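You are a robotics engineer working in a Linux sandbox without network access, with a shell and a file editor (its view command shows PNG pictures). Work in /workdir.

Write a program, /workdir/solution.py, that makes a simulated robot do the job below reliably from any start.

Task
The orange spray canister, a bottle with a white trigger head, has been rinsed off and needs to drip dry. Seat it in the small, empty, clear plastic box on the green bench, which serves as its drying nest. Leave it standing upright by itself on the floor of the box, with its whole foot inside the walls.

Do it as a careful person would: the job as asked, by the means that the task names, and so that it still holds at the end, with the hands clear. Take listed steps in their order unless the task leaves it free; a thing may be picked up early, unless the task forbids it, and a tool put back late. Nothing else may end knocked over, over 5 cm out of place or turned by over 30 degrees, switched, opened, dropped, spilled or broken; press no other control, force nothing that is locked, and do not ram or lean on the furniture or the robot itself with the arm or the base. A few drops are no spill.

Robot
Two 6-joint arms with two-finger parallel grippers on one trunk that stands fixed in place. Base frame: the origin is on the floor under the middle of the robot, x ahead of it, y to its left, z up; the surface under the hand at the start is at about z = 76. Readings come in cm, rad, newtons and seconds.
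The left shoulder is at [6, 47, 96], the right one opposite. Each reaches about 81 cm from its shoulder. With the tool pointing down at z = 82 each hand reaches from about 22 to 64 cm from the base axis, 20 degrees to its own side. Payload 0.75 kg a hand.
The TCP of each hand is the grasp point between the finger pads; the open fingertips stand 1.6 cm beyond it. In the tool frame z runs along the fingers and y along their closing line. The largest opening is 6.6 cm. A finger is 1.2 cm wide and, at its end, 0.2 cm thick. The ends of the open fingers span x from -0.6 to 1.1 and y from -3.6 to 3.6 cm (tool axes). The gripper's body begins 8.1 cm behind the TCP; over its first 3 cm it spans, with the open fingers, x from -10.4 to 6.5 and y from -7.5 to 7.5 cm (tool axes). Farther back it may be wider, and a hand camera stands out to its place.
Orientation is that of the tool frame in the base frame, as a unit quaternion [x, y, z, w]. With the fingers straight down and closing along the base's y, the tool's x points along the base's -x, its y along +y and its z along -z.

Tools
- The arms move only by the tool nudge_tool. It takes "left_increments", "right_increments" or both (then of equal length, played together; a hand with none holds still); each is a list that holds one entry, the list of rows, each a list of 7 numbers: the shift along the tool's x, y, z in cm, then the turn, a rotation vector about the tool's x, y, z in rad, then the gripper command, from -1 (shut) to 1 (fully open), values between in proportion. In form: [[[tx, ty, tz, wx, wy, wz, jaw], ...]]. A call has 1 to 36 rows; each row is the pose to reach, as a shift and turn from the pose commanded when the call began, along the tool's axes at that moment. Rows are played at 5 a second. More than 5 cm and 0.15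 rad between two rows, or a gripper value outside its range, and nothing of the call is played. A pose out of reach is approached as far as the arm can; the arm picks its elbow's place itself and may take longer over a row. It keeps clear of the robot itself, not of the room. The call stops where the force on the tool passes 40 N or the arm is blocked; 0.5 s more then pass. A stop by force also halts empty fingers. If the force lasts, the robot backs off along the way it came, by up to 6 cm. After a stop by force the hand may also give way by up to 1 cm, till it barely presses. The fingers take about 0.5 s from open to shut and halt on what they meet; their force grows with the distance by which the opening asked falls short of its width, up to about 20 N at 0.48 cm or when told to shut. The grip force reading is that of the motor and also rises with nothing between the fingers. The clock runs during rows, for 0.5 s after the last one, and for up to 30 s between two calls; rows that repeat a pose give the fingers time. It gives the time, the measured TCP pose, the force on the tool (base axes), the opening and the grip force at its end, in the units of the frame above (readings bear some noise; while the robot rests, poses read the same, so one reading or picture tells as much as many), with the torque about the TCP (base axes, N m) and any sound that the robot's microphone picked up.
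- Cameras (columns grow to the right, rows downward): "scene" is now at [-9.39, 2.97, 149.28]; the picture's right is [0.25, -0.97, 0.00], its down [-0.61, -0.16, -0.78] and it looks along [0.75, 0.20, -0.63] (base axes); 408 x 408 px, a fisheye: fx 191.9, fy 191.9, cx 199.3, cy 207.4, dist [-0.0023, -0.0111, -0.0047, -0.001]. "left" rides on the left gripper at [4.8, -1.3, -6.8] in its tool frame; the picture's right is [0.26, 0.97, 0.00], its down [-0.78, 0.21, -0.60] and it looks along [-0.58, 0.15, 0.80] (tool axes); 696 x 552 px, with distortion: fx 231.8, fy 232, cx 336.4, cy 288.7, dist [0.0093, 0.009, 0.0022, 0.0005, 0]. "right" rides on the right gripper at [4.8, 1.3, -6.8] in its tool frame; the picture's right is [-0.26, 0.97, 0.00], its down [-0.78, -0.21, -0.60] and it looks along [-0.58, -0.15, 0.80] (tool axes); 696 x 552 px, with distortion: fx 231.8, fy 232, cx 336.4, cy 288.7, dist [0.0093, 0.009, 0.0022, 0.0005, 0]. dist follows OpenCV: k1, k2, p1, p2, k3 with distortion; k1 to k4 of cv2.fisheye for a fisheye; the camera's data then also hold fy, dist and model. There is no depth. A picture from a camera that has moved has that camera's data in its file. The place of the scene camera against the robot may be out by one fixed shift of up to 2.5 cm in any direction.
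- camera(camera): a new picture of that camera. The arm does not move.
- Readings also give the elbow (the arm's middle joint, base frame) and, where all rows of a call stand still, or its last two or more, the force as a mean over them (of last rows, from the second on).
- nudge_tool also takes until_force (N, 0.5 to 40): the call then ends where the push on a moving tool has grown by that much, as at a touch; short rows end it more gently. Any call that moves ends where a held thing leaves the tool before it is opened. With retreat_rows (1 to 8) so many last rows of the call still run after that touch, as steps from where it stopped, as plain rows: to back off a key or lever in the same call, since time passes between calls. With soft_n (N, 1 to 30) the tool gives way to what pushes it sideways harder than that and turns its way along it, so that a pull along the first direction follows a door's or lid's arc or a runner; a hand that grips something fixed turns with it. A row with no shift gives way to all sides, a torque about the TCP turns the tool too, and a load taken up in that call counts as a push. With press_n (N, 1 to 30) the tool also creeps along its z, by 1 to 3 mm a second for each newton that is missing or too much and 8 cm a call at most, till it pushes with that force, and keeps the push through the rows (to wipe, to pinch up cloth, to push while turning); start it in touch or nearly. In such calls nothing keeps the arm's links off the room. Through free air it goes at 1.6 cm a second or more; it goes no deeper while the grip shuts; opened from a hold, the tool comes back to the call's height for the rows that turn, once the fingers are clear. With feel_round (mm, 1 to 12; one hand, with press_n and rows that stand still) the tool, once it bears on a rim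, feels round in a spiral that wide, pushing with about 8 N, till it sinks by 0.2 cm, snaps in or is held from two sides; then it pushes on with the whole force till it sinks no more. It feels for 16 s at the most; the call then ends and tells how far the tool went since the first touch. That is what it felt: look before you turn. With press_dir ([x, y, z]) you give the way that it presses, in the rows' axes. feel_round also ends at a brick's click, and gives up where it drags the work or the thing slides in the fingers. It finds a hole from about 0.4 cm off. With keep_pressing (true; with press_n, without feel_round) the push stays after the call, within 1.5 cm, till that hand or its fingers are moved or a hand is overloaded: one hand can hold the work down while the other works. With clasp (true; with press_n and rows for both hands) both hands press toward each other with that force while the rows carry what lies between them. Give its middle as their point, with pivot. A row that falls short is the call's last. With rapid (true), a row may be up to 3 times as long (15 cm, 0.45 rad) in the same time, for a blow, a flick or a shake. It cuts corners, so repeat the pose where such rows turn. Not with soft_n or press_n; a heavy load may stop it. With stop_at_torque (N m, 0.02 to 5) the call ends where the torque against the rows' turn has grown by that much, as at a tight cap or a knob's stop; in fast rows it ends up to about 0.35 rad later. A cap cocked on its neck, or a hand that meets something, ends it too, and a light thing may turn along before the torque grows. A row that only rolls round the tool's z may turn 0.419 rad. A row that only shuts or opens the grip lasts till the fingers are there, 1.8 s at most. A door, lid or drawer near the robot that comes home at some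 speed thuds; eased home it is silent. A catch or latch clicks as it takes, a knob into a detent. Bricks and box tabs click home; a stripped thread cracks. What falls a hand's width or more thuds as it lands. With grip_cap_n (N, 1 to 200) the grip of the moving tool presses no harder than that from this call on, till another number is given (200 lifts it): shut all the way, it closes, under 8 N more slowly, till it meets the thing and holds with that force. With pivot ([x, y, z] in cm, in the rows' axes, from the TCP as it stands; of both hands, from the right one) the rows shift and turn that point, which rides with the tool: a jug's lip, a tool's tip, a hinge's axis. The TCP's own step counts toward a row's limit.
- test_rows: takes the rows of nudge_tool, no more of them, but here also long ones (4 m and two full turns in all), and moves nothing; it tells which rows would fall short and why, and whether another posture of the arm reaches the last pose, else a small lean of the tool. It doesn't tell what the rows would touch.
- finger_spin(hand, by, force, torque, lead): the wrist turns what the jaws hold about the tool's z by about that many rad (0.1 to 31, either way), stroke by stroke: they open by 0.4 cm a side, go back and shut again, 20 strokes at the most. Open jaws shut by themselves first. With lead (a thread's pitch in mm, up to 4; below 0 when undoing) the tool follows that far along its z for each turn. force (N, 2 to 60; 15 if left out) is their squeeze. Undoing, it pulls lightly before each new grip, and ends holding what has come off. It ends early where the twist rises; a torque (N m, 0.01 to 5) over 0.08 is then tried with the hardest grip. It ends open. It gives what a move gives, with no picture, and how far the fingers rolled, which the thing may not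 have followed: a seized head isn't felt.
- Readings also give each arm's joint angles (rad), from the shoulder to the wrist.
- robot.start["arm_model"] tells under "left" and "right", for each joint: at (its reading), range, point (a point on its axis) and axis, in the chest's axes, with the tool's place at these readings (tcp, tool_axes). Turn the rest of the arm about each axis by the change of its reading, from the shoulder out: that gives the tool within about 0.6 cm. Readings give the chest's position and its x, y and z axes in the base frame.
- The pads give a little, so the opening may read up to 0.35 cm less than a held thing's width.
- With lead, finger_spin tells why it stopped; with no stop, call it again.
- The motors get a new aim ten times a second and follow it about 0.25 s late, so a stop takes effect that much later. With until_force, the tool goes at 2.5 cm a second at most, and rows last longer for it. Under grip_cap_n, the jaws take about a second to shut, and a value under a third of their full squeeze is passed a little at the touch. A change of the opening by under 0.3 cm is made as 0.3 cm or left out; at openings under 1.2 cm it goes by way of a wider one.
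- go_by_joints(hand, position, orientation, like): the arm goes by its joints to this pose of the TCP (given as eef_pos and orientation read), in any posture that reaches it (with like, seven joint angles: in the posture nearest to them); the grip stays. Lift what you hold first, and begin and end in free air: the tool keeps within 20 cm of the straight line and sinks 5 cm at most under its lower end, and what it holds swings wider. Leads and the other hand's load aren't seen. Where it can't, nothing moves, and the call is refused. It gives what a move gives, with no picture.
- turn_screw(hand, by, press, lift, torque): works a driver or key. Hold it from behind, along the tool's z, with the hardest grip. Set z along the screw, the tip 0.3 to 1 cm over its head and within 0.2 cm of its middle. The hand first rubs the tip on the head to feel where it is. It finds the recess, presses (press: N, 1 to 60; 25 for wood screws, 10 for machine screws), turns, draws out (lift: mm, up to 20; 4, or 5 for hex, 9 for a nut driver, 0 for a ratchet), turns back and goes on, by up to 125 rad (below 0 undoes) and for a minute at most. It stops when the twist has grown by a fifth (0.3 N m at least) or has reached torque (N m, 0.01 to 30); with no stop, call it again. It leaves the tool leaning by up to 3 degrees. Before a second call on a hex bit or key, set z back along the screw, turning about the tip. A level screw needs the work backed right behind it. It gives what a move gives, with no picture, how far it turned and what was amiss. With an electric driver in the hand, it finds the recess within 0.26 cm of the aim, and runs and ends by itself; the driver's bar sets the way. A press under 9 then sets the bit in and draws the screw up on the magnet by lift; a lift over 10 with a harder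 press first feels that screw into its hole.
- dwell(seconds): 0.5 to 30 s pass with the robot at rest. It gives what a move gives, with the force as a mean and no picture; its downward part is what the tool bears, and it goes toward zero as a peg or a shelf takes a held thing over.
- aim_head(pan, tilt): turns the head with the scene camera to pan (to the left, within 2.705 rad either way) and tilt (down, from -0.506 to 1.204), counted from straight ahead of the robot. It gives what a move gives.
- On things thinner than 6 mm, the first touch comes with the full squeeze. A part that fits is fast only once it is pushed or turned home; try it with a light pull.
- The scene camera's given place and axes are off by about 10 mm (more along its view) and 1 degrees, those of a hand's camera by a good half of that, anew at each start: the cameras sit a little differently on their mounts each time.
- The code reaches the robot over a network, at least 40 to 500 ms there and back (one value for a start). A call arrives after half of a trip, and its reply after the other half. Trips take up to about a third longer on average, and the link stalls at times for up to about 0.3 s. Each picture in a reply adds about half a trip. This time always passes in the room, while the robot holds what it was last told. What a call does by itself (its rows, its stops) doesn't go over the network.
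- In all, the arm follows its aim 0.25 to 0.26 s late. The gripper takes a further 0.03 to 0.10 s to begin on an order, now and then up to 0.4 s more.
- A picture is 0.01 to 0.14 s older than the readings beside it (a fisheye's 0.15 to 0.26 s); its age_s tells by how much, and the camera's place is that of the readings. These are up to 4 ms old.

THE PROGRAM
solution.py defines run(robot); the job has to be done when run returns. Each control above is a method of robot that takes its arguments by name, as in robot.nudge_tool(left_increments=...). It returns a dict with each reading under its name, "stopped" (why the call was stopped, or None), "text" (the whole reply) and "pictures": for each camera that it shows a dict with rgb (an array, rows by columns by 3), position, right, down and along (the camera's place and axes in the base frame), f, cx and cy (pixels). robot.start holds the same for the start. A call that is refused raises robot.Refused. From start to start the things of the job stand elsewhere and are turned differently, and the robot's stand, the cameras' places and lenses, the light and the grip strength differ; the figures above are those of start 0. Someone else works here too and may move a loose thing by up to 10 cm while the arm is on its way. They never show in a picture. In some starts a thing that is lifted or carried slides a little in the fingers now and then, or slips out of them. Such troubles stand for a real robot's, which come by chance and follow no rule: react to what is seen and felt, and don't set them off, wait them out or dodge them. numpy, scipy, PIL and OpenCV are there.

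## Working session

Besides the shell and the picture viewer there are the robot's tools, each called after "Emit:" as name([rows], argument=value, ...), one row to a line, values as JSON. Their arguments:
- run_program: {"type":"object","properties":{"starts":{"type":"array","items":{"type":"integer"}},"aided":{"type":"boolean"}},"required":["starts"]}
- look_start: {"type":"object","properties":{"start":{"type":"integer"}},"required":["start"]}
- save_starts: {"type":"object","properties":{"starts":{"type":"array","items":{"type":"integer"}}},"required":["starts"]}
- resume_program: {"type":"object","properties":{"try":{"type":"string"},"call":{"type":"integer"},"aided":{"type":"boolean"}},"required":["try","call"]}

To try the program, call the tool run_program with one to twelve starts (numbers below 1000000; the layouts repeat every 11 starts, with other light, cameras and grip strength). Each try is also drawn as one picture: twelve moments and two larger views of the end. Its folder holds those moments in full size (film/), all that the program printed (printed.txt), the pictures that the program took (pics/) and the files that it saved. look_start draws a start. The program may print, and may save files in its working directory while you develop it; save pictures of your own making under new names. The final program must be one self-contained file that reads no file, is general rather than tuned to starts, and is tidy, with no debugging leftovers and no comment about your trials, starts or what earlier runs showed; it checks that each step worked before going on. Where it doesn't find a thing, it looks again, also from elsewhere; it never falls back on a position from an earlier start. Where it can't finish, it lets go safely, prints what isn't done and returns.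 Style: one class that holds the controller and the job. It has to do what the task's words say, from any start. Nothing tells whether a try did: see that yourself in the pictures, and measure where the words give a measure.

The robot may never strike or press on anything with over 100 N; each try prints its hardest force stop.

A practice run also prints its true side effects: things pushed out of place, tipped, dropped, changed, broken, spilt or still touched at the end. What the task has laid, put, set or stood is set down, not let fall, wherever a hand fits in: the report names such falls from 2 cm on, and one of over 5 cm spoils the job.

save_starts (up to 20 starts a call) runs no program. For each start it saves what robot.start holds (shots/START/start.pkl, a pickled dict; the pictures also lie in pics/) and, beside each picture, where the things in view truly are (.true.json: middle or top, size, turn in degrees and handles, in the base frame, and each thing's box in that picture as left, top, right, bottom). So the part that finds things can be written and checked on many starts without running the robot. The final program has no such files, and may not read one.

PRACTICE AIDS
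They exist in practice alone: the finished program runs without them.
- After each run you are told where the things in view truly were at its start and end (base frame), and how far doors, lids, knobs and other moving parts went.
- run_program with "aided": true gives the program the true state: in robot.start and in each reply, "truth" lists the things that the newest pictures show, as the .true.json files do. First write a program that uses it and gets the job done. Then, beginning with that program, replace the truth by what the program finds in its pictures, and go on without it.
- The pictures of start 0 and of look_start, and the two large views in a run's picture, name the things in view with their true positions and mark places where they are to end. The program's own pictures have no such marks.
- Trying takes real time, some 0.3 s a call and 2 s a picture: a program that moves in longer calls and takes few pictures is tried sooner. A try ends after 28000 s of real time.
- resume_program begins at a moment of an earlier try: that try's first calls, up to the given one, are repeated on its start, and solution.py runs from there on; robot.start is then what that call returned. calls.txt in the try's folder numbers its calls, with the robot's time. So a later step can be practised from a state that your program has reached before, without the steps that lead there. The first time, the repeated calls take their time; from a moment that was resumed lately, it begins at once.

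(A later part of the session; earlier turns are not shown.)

View /workdir/pics/lefts.png

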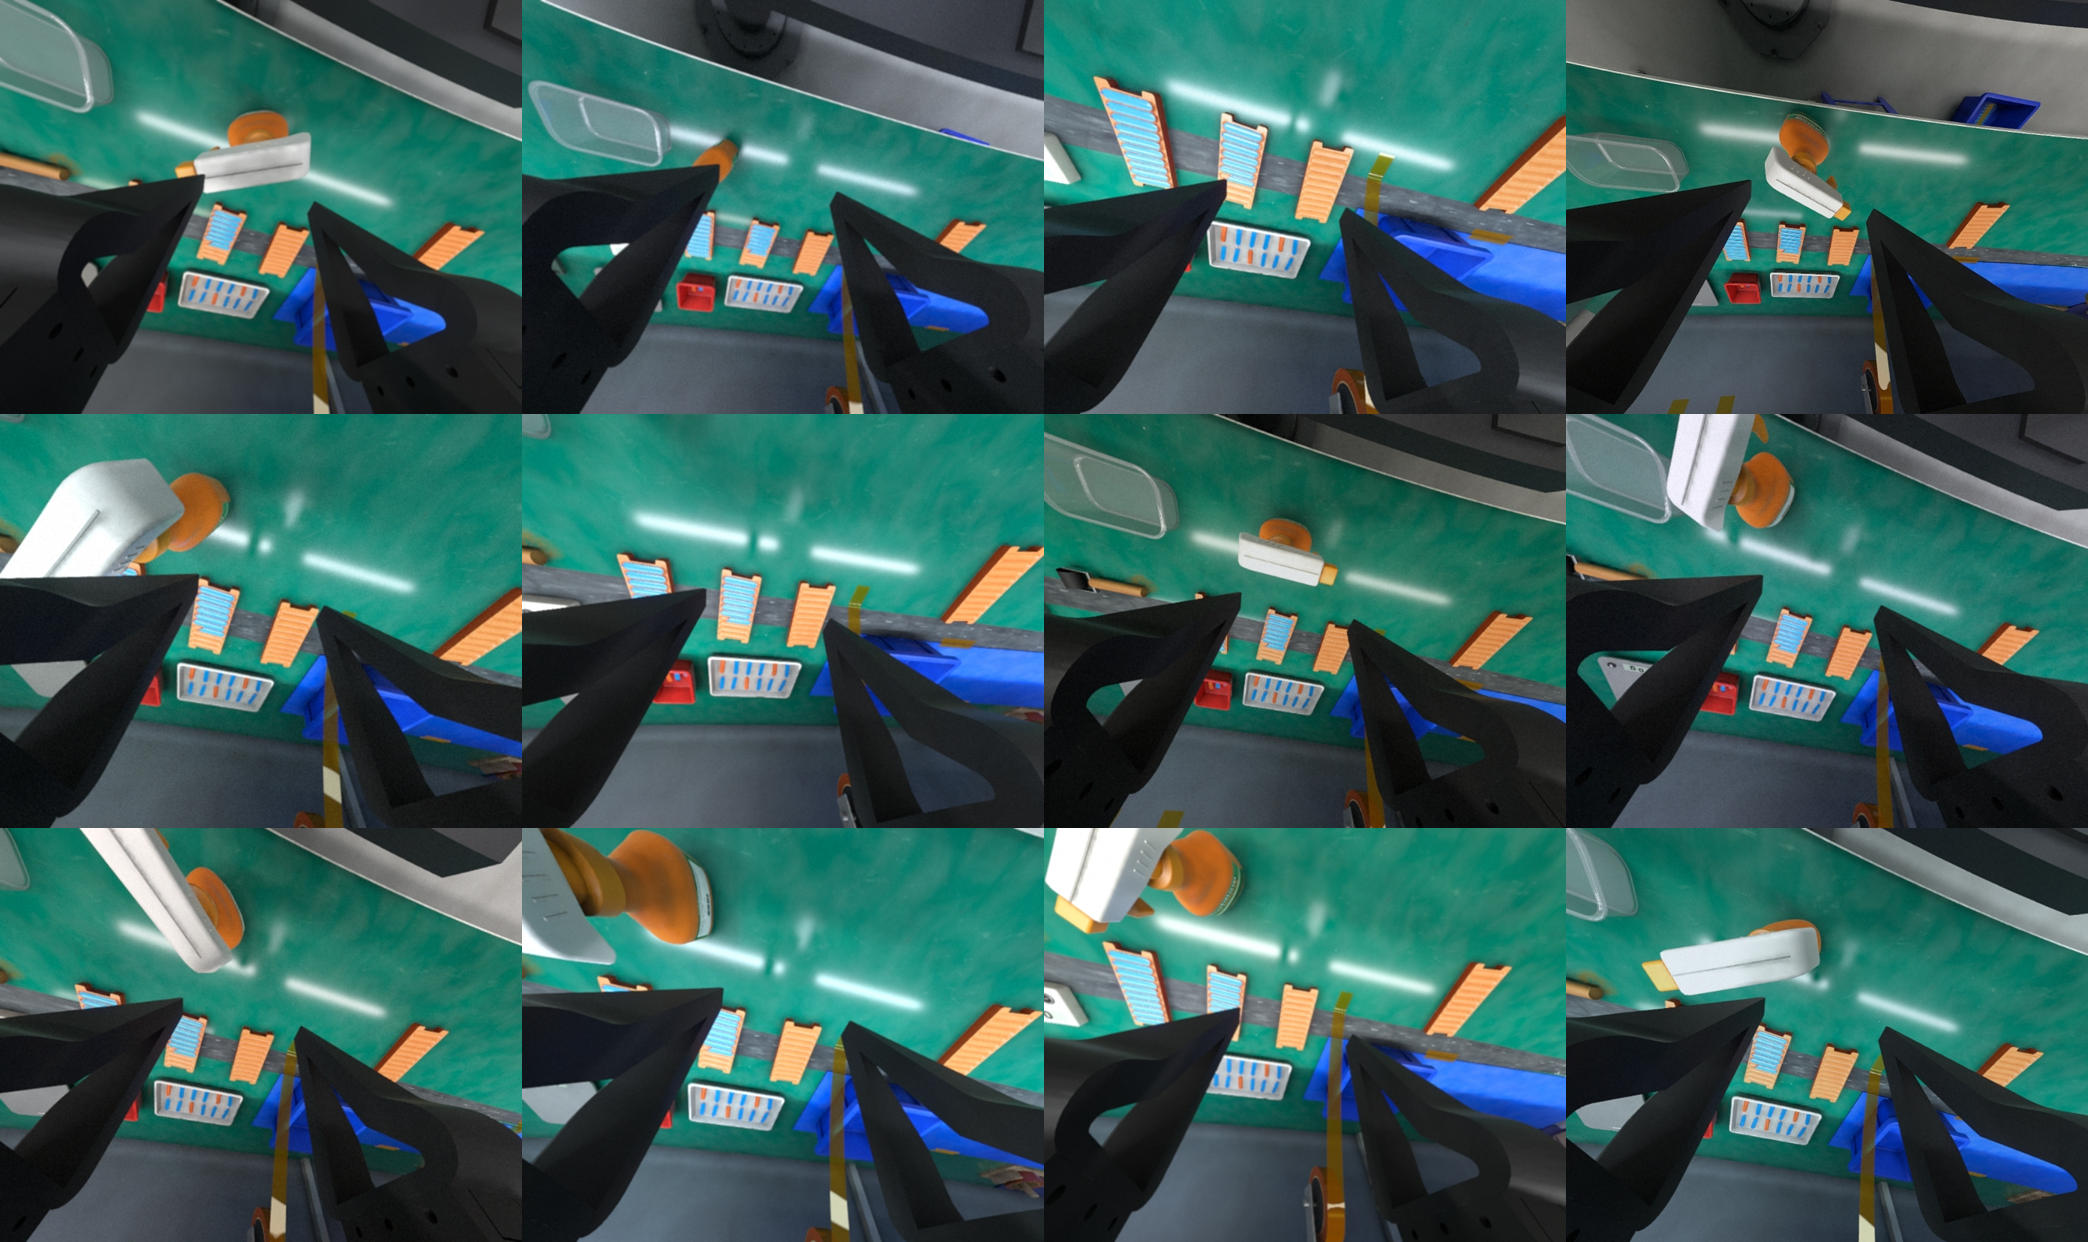

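View /workdir/pics/rights.png

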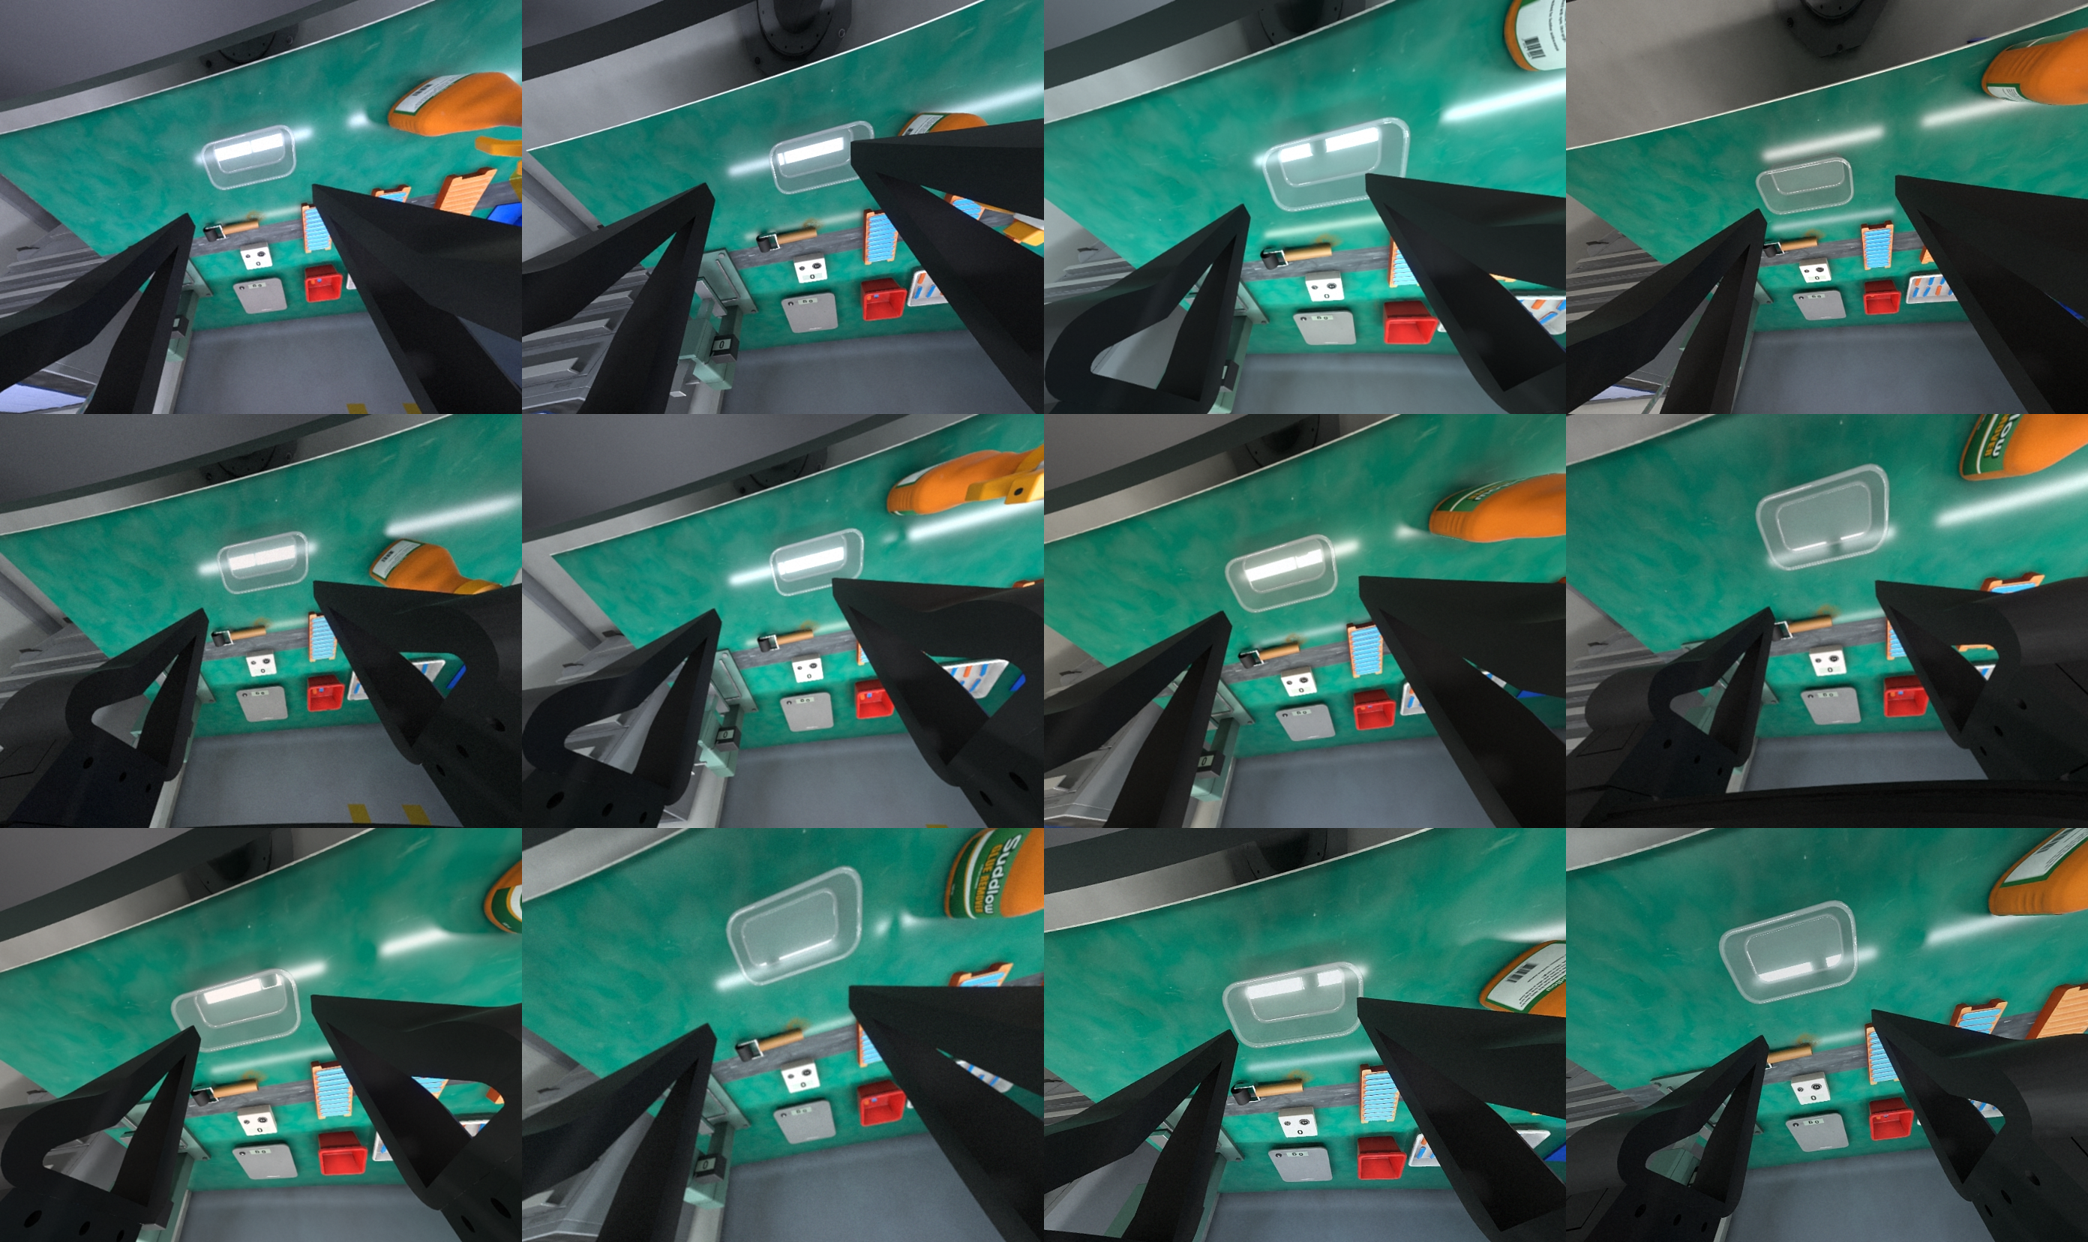

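```bash
mkdir -p /workdir/dev; cd /workdir/dev; cat > kin.py <<'E'
import numpy as np
from scipy.spatial.transform import Rotation as Rot

def unit(v):
    v=np.asarray(v,float); return v/np.linalg.norm(v)
def rotv(v):
    return Rot.from_rotvec(v).as_matrix()
def tool_axes(az, tilt, flip=False):
    """z leans by tilt from straight down toward azimuth az; camera underneath unless flip"""
    h=np.array([np.cos(az),np.sin(az),0.]); up=np.array([0,0,1.])
    z=np.sin(tilt)*h-np.cos(tilt)*up
    x=-np.cos(tilt)*h-np.sin(tilt)*up
    if flip: x=-x
    return np.column_stack([x,np.cross(z,x),z])
class Arm:
    def __init__(s,m,chest):
        k=[0,1,3,4,5,6]
        s.q0=np.array(m['at'])[k]; s.rng=np.array(m['range'])[k]
        s.pt=np.array(m['point'])[k]+chest; s.ax=np.array([unit(m['axis'][i]) for i in k])
        s.p0=np.array(m['tcp'])+chest; s.R0=np.array(m['tool_axes']).T
        s.R0=Rot.from_matrix(s.R0).as_matrix()
    def fk(s,q,full=False):
        R=np.eye(3); t=np.zeros(3); P=[];A=[]
        for i in range(6):
            P.append(R@s.pt[i]+t); A.append(R@s.ax[i])
            Ri=rotv(s.ax[i]*(q[i]-s.q0[i])); t=t+R@(s.pt[i]-Ri@s.pt[i]); R=R@Ri
        if full: return R@s.p0+t,R@s.R0,np.array(P),np.array(A)
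        return R@s.p0+t,R@s.R0
    def ik(s,p,R,q):
        q=np.array(q,float)
        for it in range(60):
            pc,Rc,P,A=s.fk(q,True)
            e=np.r_[p-pc,20*Rot.from_matrix(R@Rc.T).as_rotvec()]
            if np.linalg.norm(e)<0.02: return q,True
            J=np.vstack([np.cross(A,pc-P).T,20*A.T])
            d=np.linalg.solve(J.T@J+1.0*np.eye(6),J.T@e)
            d*=min(1,0.4/np.abs(d).max())
            q=np.clip(q+d,s.rng[:,0],s.rng[:,1])
        return q,False
E
python3 - <<'E'
import pickle,numpy as np
from kin import *
np.set_printoptions(precision=2,suppress=True,linewidth=160)
d=pickle.load(open('../shots/0/start.pkl','rb'))
for h in ['left','right']:
    a=Arm(d['arm_model'][h],np.array(d['chest position']))
    print(h,np.linalg.norm(a.pt[2]-a.pt[1]),np.linalg.norm(a.pt[4]-a.pt[2]),np.linalg.norm(a.p0-a.pt[4]))
    p,R,P,A=a.fk(np.zeros(6),True); print(p,R,P,A,sep='\n')
    for s in range(1,4):
        e=pickle.load(open(f'../shots/{s}/start.pkl','rb'))
        q=np.array(e[h+'_joint angles'])[[0,1,3,4,5,6]]
        print(a.fk(q)[0],e[h+'_eef_pos'])
for s in range(20):
    e=pickle.load(open(f'../shots/{s}/start.pkl','rb'))
    for h in ['left','right']:
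        R=Rot.from_quat(e[h+'_orientation']).as_matrix(); c=e['pictures'][h]
        print(s,h,R.T@(c['position']-e[h+'_eef_pos']),R.T@c['along'],R.T@c['right'],c['f'],c['cx'],c['cy'],c['dist']) if s<5 else None
    c=e['pictures']['scene']
    if s<5: print(c['f'],c['cx'],c['cy'],c['dist'])
E
```

```text
left 30.58285957852862 30.004701298296574 19.981233695645525
[ 11.92  47.01 175.97]
[[ 1.  0. -0.]
 [-0.  1.  0.]
 [ 0. -0.  1.]]
[[  5.99  47.    91.19]
 [  5.99  47.    95.99]
 [ 11.94  47.   125.99]
 [ 11.93  47.   145.99]
 [ 11.93  47.   155.99]
 [ 11.93  47.01 166.47]]
[[ 0.  0. -1.]
 [-0.  1.  0.]
 [-0.  1.  0.]
 [ 0. -0. -1.]
 [-0.  1. -0.]
 [ 0. -0. -1.]]
[ 31.83  15.52 105.68] [31.83, 15.48, 105.75]
[ 47.23  37.4  101.9 ] [47.22, 37.42, 101.89]
[ 31.07  17.06 106.32] [31.08, 17.03, 106.32]
right 30.589772800725413 30.000418330416657 19.972055477591685
[ 11.94 -47.   175.97]
[[ 1. -0. -0.]
 [ 0.  1. -0.]
 [ 0.  0.  1.]]
[[  5.99 -47.    91.18]
 [  5.99 -47.    95.99]
 [ 11.94 -47.   126.  ]
 [ 11.94 -46.99 145.99]
 [ 11.95 -47.   156.  ]
 [ 11.95 -47.   166.47]]
[[ 0.  0.  1.]
 [ 0.  1.  0.]
 [ 0.  1. -0.]
 [-0.  0.  1.]
 [ 0.  1.  0.]
 [-0. -0.  1.]]
[ 31.84 -15.54 104.05] [31.85, -15.51, 104.06]
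[28.92 -1.17 94.98] [28.94, -1.23, 94.99]
[ 33.79 -10.28 102.89] [33.83, -10.32, 102.86]
0 left [ 4.72 -1.27 -6.75] [-0.58  0.15  0.8 ] [ 0.26  0.97 -0.  ] 231.8 336.4 288.7 [0.01 0.01 0.   0.   0.  ]
0 right [ 4.75  1.25 -6.79] [-0.58 -0.15  0.8 ] [-0.26  0.97 -0.  ] 231.8 336.4 288.7 [0.01 0.01 0.   0.   0.  ]
191.9 199.3 207.4 [-0.   -0.01 -0.   -0.  ]
1 left [ 4.82 -1.18 -6.74] [-0.58  0.15  0.8 ] [0.26 0.97 0.  ] 231.8 336.4 288.7 [0.01 0.01 0.   0.   0.  ]
1 right [ 4.73  1.3  -6.79] [-0.58 -0.15  0.8 ] [-0.25  0.97  0.  ] 231.8 336.4 288.7 [0.01 0.01 0.   0.   0.  ]
191.9 199.3 207.4 [-0.   -0.01 -0.   -0.  ]
2 left [ 4.8  -1.19 -6.75] [-0.58  0.15  0.8 ] [ 0.26  0.97 -0.  ] 231.8 336.4 288.7 [0.01 0.01 0.   0.   0.  ]
2 right [ 4.74  1.33 -6.78] [-0.58 -0.15  0.8 ] [-0.26  0.97 -0.  ] 231.8 336.4 288.7 [0.01 0.01 0.   0.   0.  ]
191.9 199.3 207.4 [-0.   -0.01 -0.   -0.  ]
3 left [ 4.72 -1.18 -6.72] [-0.58  0.15  0.8 ] [ 0.26  0.97 -0.  ] 231.8 336.4 288.7 [0.01 0.01 0.   0.   0.  ]
3 right [ 4.68  1.26 -6.8 ] [-0.58 -0.15  0.8 ] [-0.26  0.97  0.  ] 231.8 336.4 288.7 [0.01 0.01 0.   0.   0.  ]
191.9 199.3 207.4 [-0.   -0.01 -0.   -0.  ]
4 left [ 4.67 -1.17 -6.77] [-0.58  0.15  0.8 ] [0.25 0.97 0.  ] 231.8 336.4 288.7 [0.01 0.01 0.   0.   0.  ]
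4 right [ 4.71  1.28 -6.78] [-0.58 -0.15  0.8 ] [-0.26  0.97  0.  ] 231.8 336.4 288.7 [0.01 0.01 0.   0.   0.  ]
191.9 199.3 207.4 [-0.   -0.01 -0.   -0.  ]
```

```bash
cd /workdir/dev; cat > base.py <<'E'
import numpy as np, cv2, pickle
from scipy.spatial.transform import Rotation as Rot
np.set_printoptions(precision=2,suppress=True,linewidth=160)
def unit(v):
    v=np.asarray(v,float); return v/np.linalg.norm(v)
def rotv(v):
    return Rot.from_rotvec(v).as_matrix()
def tool_axes(az, tilt, roll=0.):
    h=np.array([np.cos(az),np.sin(az),0.]); up=np.array([0,0,1.])
    z=np.sin(tilt)*h-np.cos(tilt)*up
    x=-np.cos(tilt)*h-np.sin(tilt)*up
    return np.column_stack([x,np.cross(z,x),z])@rotv([0,0,roll])
D=np.radians
class Dev:
    def __init__(s,robot):
        s.r=robot; s.last=robot.start; s.n=0; s.log=[]
    def pose(s,h):
        return np.array(s.last[h+'_eef_pos']),Rot.from_quat(s.last[h+'_orientation']).as_matrix()
    def go(s,h,p,R,like=None):
        kw={} if like is None else dict(like=like)
        try:
            s.last=s.r.go_by_joints(hand=h,position=[float(v) for v in p],orientation=Rot.from_matrix(R).as_quat().tolist(),**kw)
        except s.r.Refused as e:
            print('refused',p,e); return False
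        print('go',h,np.array(p),s.last[h+'_eef_pos'],s.last[h+'_joint angles'],s.last['stopped'],s.last['t'],s.last[h+'_contact_force']); return True
    def move(s,h,p=None,R=None,jaw=1.,step=2.,hold=0,**kw):
        p0,R0=s.pose(h)
        d=np.zeros(3) if p is None else R0.T@(np.array(p)-p0)
        w=np.zeros(3) if R is None else Rot.from_matrix(R0.T@R).as_rotvec()
        n=int(max(1,np.ceil(np.linalg.norm(d)/step),np.ceil(np.linalg.norm(w)/0.1)))
        rows=[[*map(float,d*i/n),*map(float,w*i/n),jaw] for i in range(1,n+1)]
        rows+=[rows[-1]]*hold
        s.last=s.r.nudge_tool(**{h+'_increments':[rows]},**kw)
        print('move',h,p,s.last[h+'_eef_pos'],s.last['stopped'],s.last['t'],'F',s.last[h+'_contact_force'],'T',s.last[h+'_torque'],'w',s.last[h+'_gripper_width'],s.last[h+'_finger_force'],list(s.last.get('pictures',{})))
    def shot(s,c):
        r=s.r.camera(camera=c)
        pickle.dump(r,open(f'shot_{s.n:02d}_{c}.pkl','wb')); s.n+=1
        return r
E
cat > e1.py <<'E'
def run(robot):
    d=Dev(robot)
    T={t['name']:t for t in robot.start['truth']} if isinstance(robot.start['truth'],list) else robot.start['truth']
    print(T.keys())
    b=np.array([32.2,23.1,87.2])
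    d.go('left',[30,45,104],tool_axes(D(-90),D(30)))
    print(d.last['text'])
    for az,tilt,dist,z in [(-90,90,14,88),(-45,90,14,88),(0,80,14,90)]:
        R=tool_axes(D(az),D(tilt),D(90))
        p=np.array([b[0],b[1],z])-R[:,2]*dist-R[:,0]*4.8
        if d.go('left',p,R): r=d.shot('left')
    print(r['text'])
    d.go('left',[20,35,108],tool_axes(D(-30),D(30)))
    d.go('left',[37,23,104],tool_axes(D(0),D(0)))
    d.shot('left')
    for p,az,tilt,roll in [([38,-5,92],0,0,0),([33,-15,92],90,45,0),([33,-22,84],90,80,180),([28,0,90],90,80,90)]:
        if d.go('right',p,tool_axes(D(az),D(tilt),D(roll))): d.shot('right')
    robot.aim_head(pan=0.2,tilt=0.95)
    d.shot('scene')
E
cat base.py e1.py > ../solution.py
```

```text
(no output)
```

Emit:
run_program(starts=[6], aided=true)

```text
start 6: the program ran to its end; ended at 21 s after 18 calls; force stops 2, the hardest at 104 N; side effects: none; picture: runs/002_start6/film.png
truly, at the start (base frame, cm): glue remover spray middle [32.2, 23.1, 87.2], turned -90.0 degrees; sample box top [33.0, -5.0, 76.4], turned -90.0 degrees; glue remover spray trigger middle [32.2, 26.2, 94.0], turned to -0.0 degrees (shut 0.0, open 20.0); clear lidded box middle [33.0, -5.0, 79.0], turned -90.0 degrees; plastic cover middle [49.9, 24.4, 77.6], turned -94.0 degrees; plastic cover middle [49.8, 8.0, 77.6], turned -90.0 degrees; plastic cover middle [51.3, 24.2, 77.6], turned -94.0 degrees; plastic cover middle [51.3, 8.1, 77.6], turned -90.0 degrees; hand roller middle [51.0, -13.7, 77.2], turned -90.0 degrees; plastic cover middle [52.8, 24.1, 77.6], turned -94.0 degrees; plastic cover middle [52.8, 8.1, 77.6], turned -90.0 degrees; plastic cover middle [54.3, 24.3, 77.6], turned -94.0 degrees; plastic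 cover middle [54.3, 8.1, 77.6], turned -90.0 degrees; plastic cover middle [55.8, 24.1, 77.6], turned -94.0 degrees; roller wheel middle [51.0, -20.0, 77.5], turned to 0.4 degrees (shut 0.0, open 360.0); plastic cover middle [55.8, 7.8, 77.6], turned -90.0 degrees
truly, at the end (base frame, cm): glue remover spray middle [32.3, 23.1, 87.2], turned -92.0 degrees; sample box top [33.0, -5.0, 76.4], turned -90.0 degrees; clear lidded box middle [33.0, -5.0, 79.0], turned -90.0 degrees; roller wheel middle [51.0, -20.0, 77.5], turned to 0.4 degrees (shut 0.0, open 360.0); hand roller middle [51.0, -13.7, 77.2], turned -90.0 degrees; clear key middle [61.0, -12.2, 78.6], slid to -0.0 (shut 0.0, open 0.2); plastic cover middle [49.9, 24.4, 77.6], turned -94.0 degrees; plastic cover middle [51.3, 24.2, 77.6], turned -94.0 degrees; plus-one key middle [61.0, -8.3, 78.6], slid to -0.0 (shut 0.0, open 0.2); plastic cover middle [52.8, 24.1, 77.6], turned -94.0 degrees; plastic cover middle [54.3, 24.3, 77.6], turned -94.0 degrees; strip counter middle [63.0, -10.0, 77.3], turned -90.0 degrees; press ram middle [62.0, -38.0, 87.5], slid to 0.0 (shut 0.0, open 2.8); plastic cover middle [55.8, 24.1, 77.6], turned -94.0 degrees; plastic cover middle [49.8, 8.0, 77.6], turned -90.0 degrees; plastic cover middle [57.2, 23.8, 77.6], turned -94.0 degrees
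truly, parts that move: glue remover spray trigger turns from 0 (shut) to 20 (open) degrees: -0 at the start, -0 to -0 on the way, -0 at the end; roller wheel turns from 0 (shut) to 360 (open) degrees: 0.4 at the start, 0.4 to 0.4 on the way, 0.4 at the end; plus-one key slides from 0 (shut) to 2 (open) mm: -0 at the start, -0 to -0 on the way, -0 at the end; clear key slides from 0 (shut) to 2 (open) mm: -0 at the start, -0 to -0 on the way, -0 at the end; press ram slides from 0 (shut) to 28 (open) mm: 0 at the start, 0 to 0 on the way, 0 at the end
dict_keys(['glue remover spray', 'sample box', 'glue remover spray trigger', 'clear lidded box', 'plastic cover', 'hand roller', 'roller wheel'])
go left [ 30  45 104] [30.1, 45.08, 103.43] [-0.318, -0.312, 0.0, 2.073, 0.489, 1.585, -1.929] None 2.8 [13.2, 3.5, 5.0]
t: 2.8
left_eef_pos: [30.1, 45.08, 103.43]
left_orientation: [0.681, 0.684, -0.194, 0.174]
left_contact_force: [13.2, 3.5, 5.0]
left_torque: [-0.04, 0.42, -0.18]
left_gripper_width: 6.59
left_finger_force: 0.1
left_joint angles: [-0.318, -0.312, 0.0, 2.073, 0.489, 1.585, -1.929]
left_elbow: [2.59, 45.9, 126.41]
right_eef_pos: [28.93, -2.22, 101.51]
right_orientation: [0.0, 1.0, -0.006, -0.003]
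right_contact_force: [2.7, 4.7, 1.9]
right_torque: [-0.12, 0.12, 0.01]
right_gripper_width: 6.59
right_finger_force: 0.0
right_joint angles: [1.098, 0.548, 0.0, 0.923, 0.0, 1.684, 1.096]
right_elbow: [15.4, -28.49, 118.5]
chest position: [-0.0, -0.01, 96.01]
chest axes: [[1.0, 0.0, 0.0], [0.0, 1.0, 0.0], [0.0, 0.0, 1.0]]
head pan, tilt: [-0.176, 1.201]
refused [27.4 37.1 88. ] it found no way there; nothing moved
refused [18.91 29.61 88.  ] it found no way there; nothing moved
go left [18.41 18.3  92.43] [25.84, 40.38, 95.06] [0.531, -0.098, 0.0, 2.157, -0.22, 1.564, -0.684] stopped (left hand): the force on the tool passed its limit at 104 N (the readings are from after the stop); the commanded pose is now the measured one 5.4 [0.5, -2.1, 2.9]
taken
go left [ 20  35 108] [20.12, 34.99, 107.76] [0.908, -0.916, 0.0, 2.278, -0.195, 1.311, 0.386] None 7.6 [6.0, -4.7, 10.4]
go left [ 37  23 104] [36.75, 23.14, 103.51] [0.661, 0.11, 0.0, 1.518, -0.002, 1.525, 0.656] None 9.8 [-13.1, 9.8, -8.9]
go right [38 -5 92] [37.82, -5.03, 91.82] [0.922, 0.661, 0.0, 1.051, 0.0, 1.438, 0.922] None 11.2 [1.6, 3.2, 5.4]
go right [ 33 -15  92] [32.75, -14.99, 90.6] [0.588, 0.147, 0.0, 2.143, 1.086, 0.726, -1.784] None 14.5 [12.4, 8.6, -4.6]
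go right [ 33 -22  84] [34.11, -21.67, 85.5] [0.199, 0.581, 0.0, 2.325, 1.738, 1.368, 0.066] None 17.1 [11.7, 6.3, 23.8]
go right [28  0 90] [34.56, -21.48, 85.44] [0.206, 0.578, 0.0, 2.325, 1.766, 1.354, 0.072] stopped (right hand): the force on the tool passed its limit at 54 N (the readings are from after the stop); the commanded pose is now the measured one 18.6 [1.9, 2.6, 3.0]
```

View /workdir/runs/002_start6/film.png

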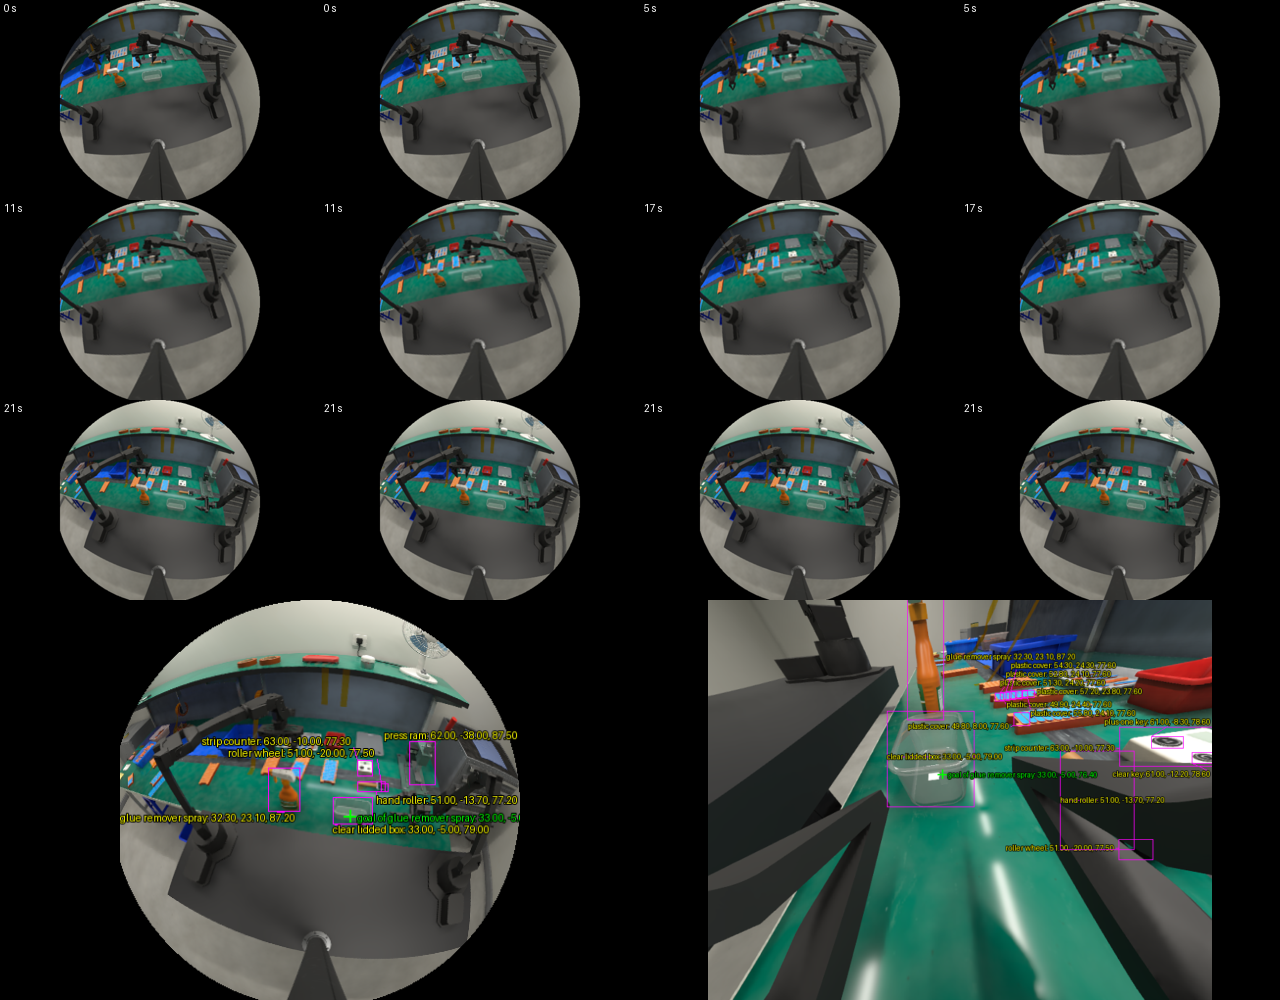

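```bash
cd /workdir/runs/002_start6; ls . pics film; cat calls.txt | cut -c1-200
```

```text
.:
calls.txt
film
film.png
pics
printed.txt
shot_00_left.pkl
shot_01_left.pkl
shot_02_right.pkl
shot_03_right.pkl
shot_04_right.pkl
shot_05_right.pkl
shot_06_scene.pkl
solution.py

film:
00_0s.png
01_0s.png
02_5s.png
03_5s.png
04_11s.png
05_11s.png
06_17s.png
07_17s.png
08_21s.png
09_21s.png
10_21s.png
11_21s.png

pics:
000_left.json
000_left.png
000_right.json
000_right.png
000_scene.json
000_scene.png
006_left.json
006_left.png
009_left.json
009_left.png
012_right.json
012_right.png
014_right.json
014_right.png
017_right.json
017_right.png
019_right.json
019_right.png
021_scene.json
021_scene.png
1 2.8 s go_by_joints
2 5.4 s go_by_joints
3 5.6 s camera
4 7.6 s go_by_joints
5 9.8 s go_by_joints
6 9.9 s camera
7 11.2 s go_by_joints
8 11.4 s camera
9 14.5 s go_by_joints
10 14.7 s camera
11 17.1 s go_by_joints
12 17.4 s camera
13 18.6 s go_by_joints
14 18.8 s camera
15 20.4 s aim_head
16 20.6 s camera
```

```bash
cd /workdir/runs/002_start6; python3 -c "
from PIL import Image
fs=['006_left','009_left','012_right','014_right','017_right','021_scene']
W=Image.new('RGB',(696*3,552*2))
for i,f in enumerate(fs):
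    im=Image.open(f'pics/{f}.png')
    if 'scene' in f: im=im.crop((30,100,378,376)).resize((696,552),Image.LANCZOS)
    W.paste(im,((i%3)*696,(i//3)*552))
W.save('/workdir/pics/m.png')
"
```

```text
(no output)
```

View /workdir/pics/m.png

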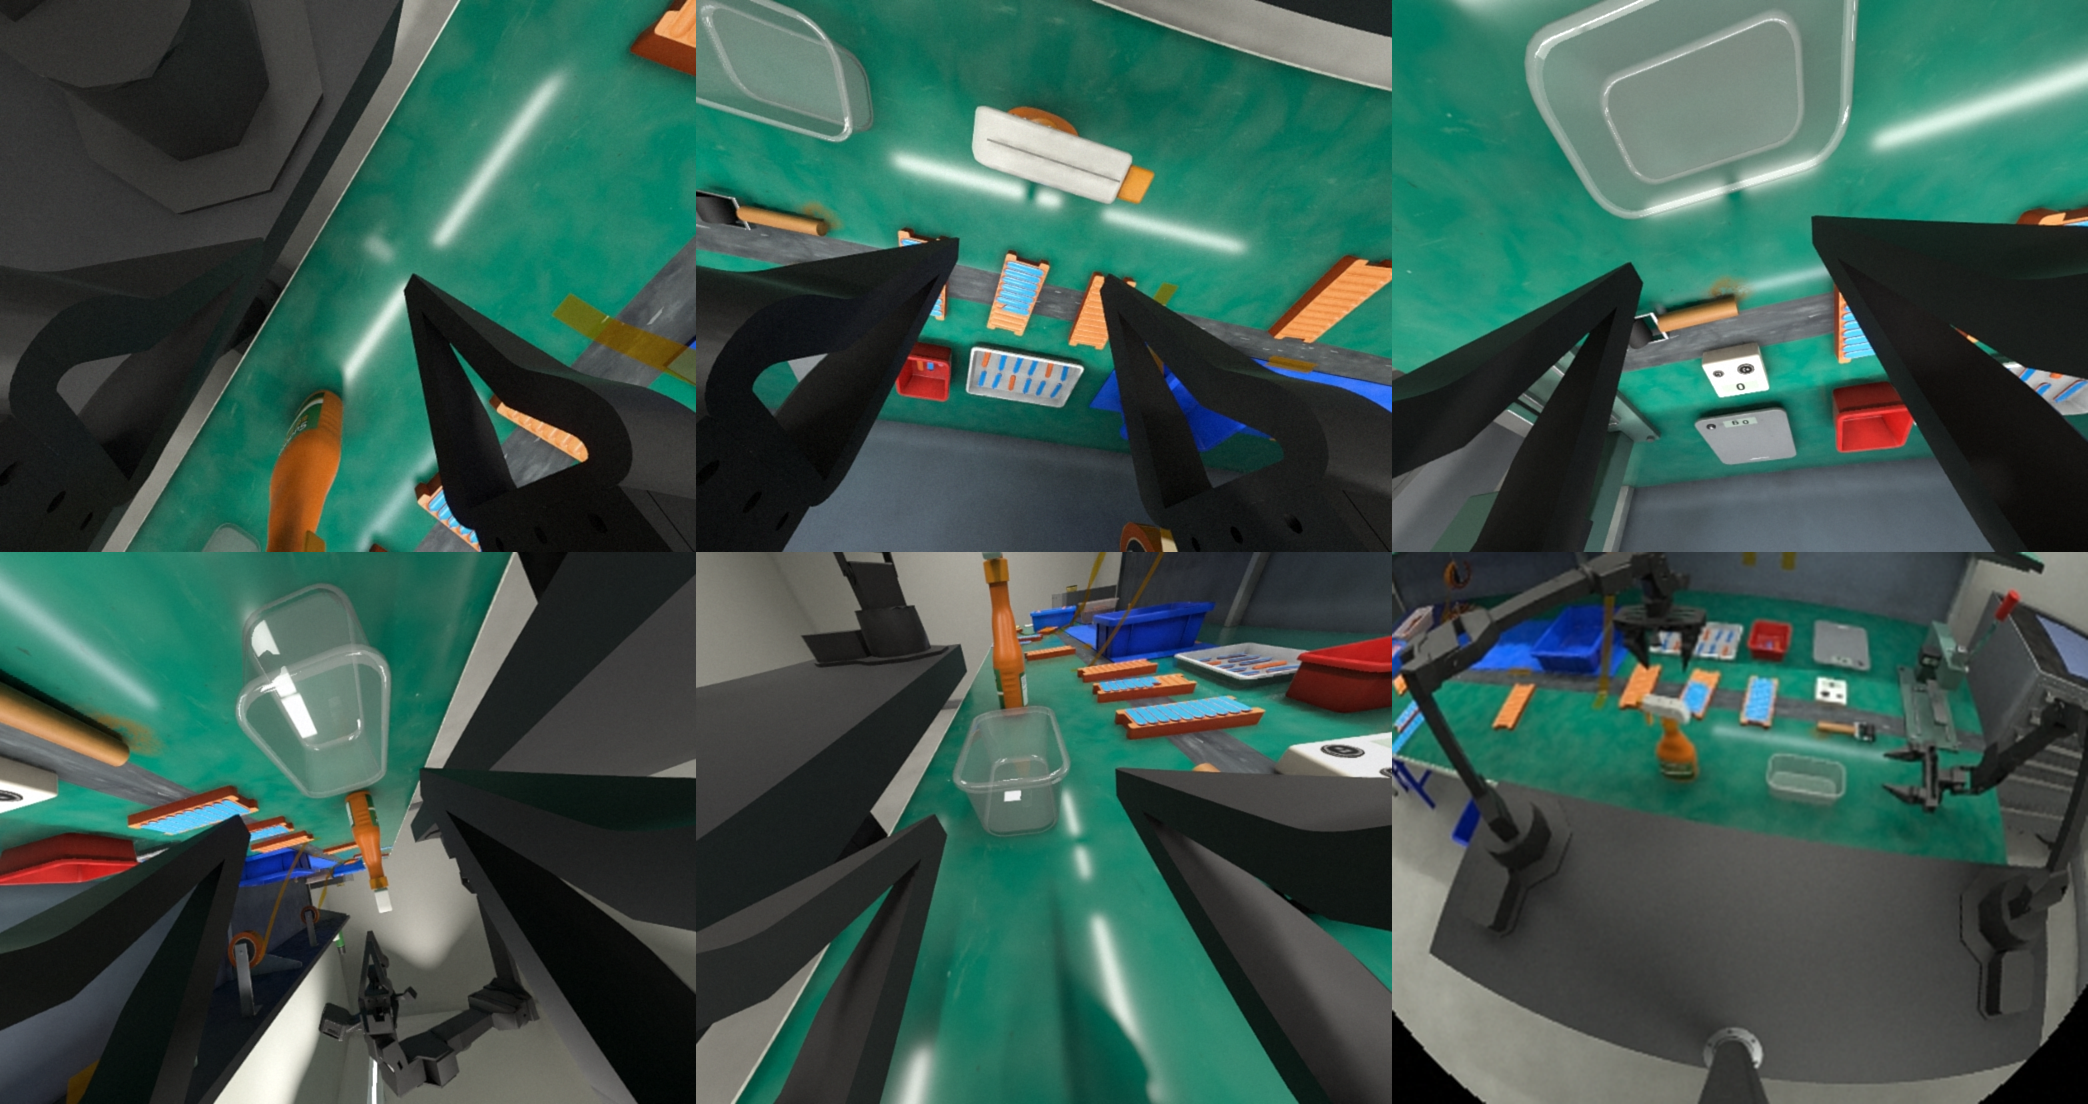

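```bash
cd /workdir/dev; cat > cam.py <<'E'
import numpy as np, cv2, json
from PIL import Image
def load(path):
    c=json.load(open(path+'.json')); c={k:(np.array(v) if isinstance(v,list) else v) for k,v in c.items()}
    c['rgb']=np.array(Image.open(path+'.png').convert('RGB')); return c
def axes(c):
    R=np.column_stack([c['right'],c['down'],c['along']]); u,_,v=np.linalg.svd(R); return u@v
def K(c): return np.array([[c['f'],0,c['cx']],[0,c['fy'],c['cy']],[0,0,1.]])
def ray(c,uv):
    uv=np.array(uv,float).reshape(-1,1,2)
    n=(cv2.fisheye.undistortPoints(uv,K(c),c['dist']) if c['model']=='fisheye' else cv2.undistortPoints(uv,K(c),c['dist'])).reshape(-1,2)
    d=np.c_[n,np.ones(len(n))]@axes(c).T
    return d/np.linalg.norm(d,axis=1)[:,None]
def onz(c,uv,z):
    d=ray(c,uv); return c['position']+d*((z-c['position'][2])/d[:,2])[:,None]
E
python3 - <<'E'
from cam import *
np.set_printoptions(precision=1,suppress=True)
c=load('../runs/002_start6/pics/021_scene')
f=lambda x,y:(30+(x-1392)/2,100+(y-552)/2)
for z in (80,83.3):
    print(z,onz(c,[f(1600,800),f(1800,836),f(1960,862),f(1430,950),f(1500,775)],z))
print(onz(c,[f(1700,560),f(1900,565),f(2040,568)],120))
print(onz(c,[f(1980,720),f(2005,860),f(1930,740),f(1600,700),f(1570,660)],76))
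c=load('../runs/002_start6/pics/017_right')
d=ray(c,[(965-696,650-552),(800-696,840-552),(965-696,680-552)]); print(c['position'],d)
for x in (16,17,18,19): print(c['position']+d*((x-c['position'][0])/d[:,0])[:,None])
E
```

```text
80 [[ 21.5  36.4  80. ]
 [ 21.9  -4.9  80. ]
 [ 21.  -39.9  80. ]
 [-22.9  63.2  80. ]
 [ 21.9  65.   80. ]]
83.3 [[ 19.9  34.7  83.3]
 [ 20.2  -4.6  83.3]
 [ 19.4 -37.8  83.3]
 [-22.4  60.1  83.3]
 [ 20.3  61.8  83.3]]
[[ 47.4  19.  120. ]
 [ 58.4 -15.9 120. ]
 [ 98.3 -71.3 120. ]]
[[ 69.6 -57.3  76. ]
 [ 24.6 -56.   76. ]
 [ 57.  -37.9  76. ]
 [ 52.9  51.4  76. ]
 [ 68.6  69.9  76. ]]
[ 34.5 -27.6  91.4] [[-0.2  1.  -0.1]
 [-0.7  0.5 -0.4]
 [-0.2  1.  -0.2]]
[[ 16.   63.1  83. ]
 [ 16.  -14.4  80.3]
 [ 16.   53.2  77.5]]
[[ 17.   58.2  83.5]
 [ 17.  -15.1  80.9]
 [ 17.   48.8  78.3]]
[[ 18.   53.3  84. ]
 [ 18.  -15.8  81.5]
 [ 18.   44.5  79. ]]
[[ 19.   48.4  84.4]
 [ 19.  -16.6  82.1]
 [ 19.   40.1  79.8]]
```

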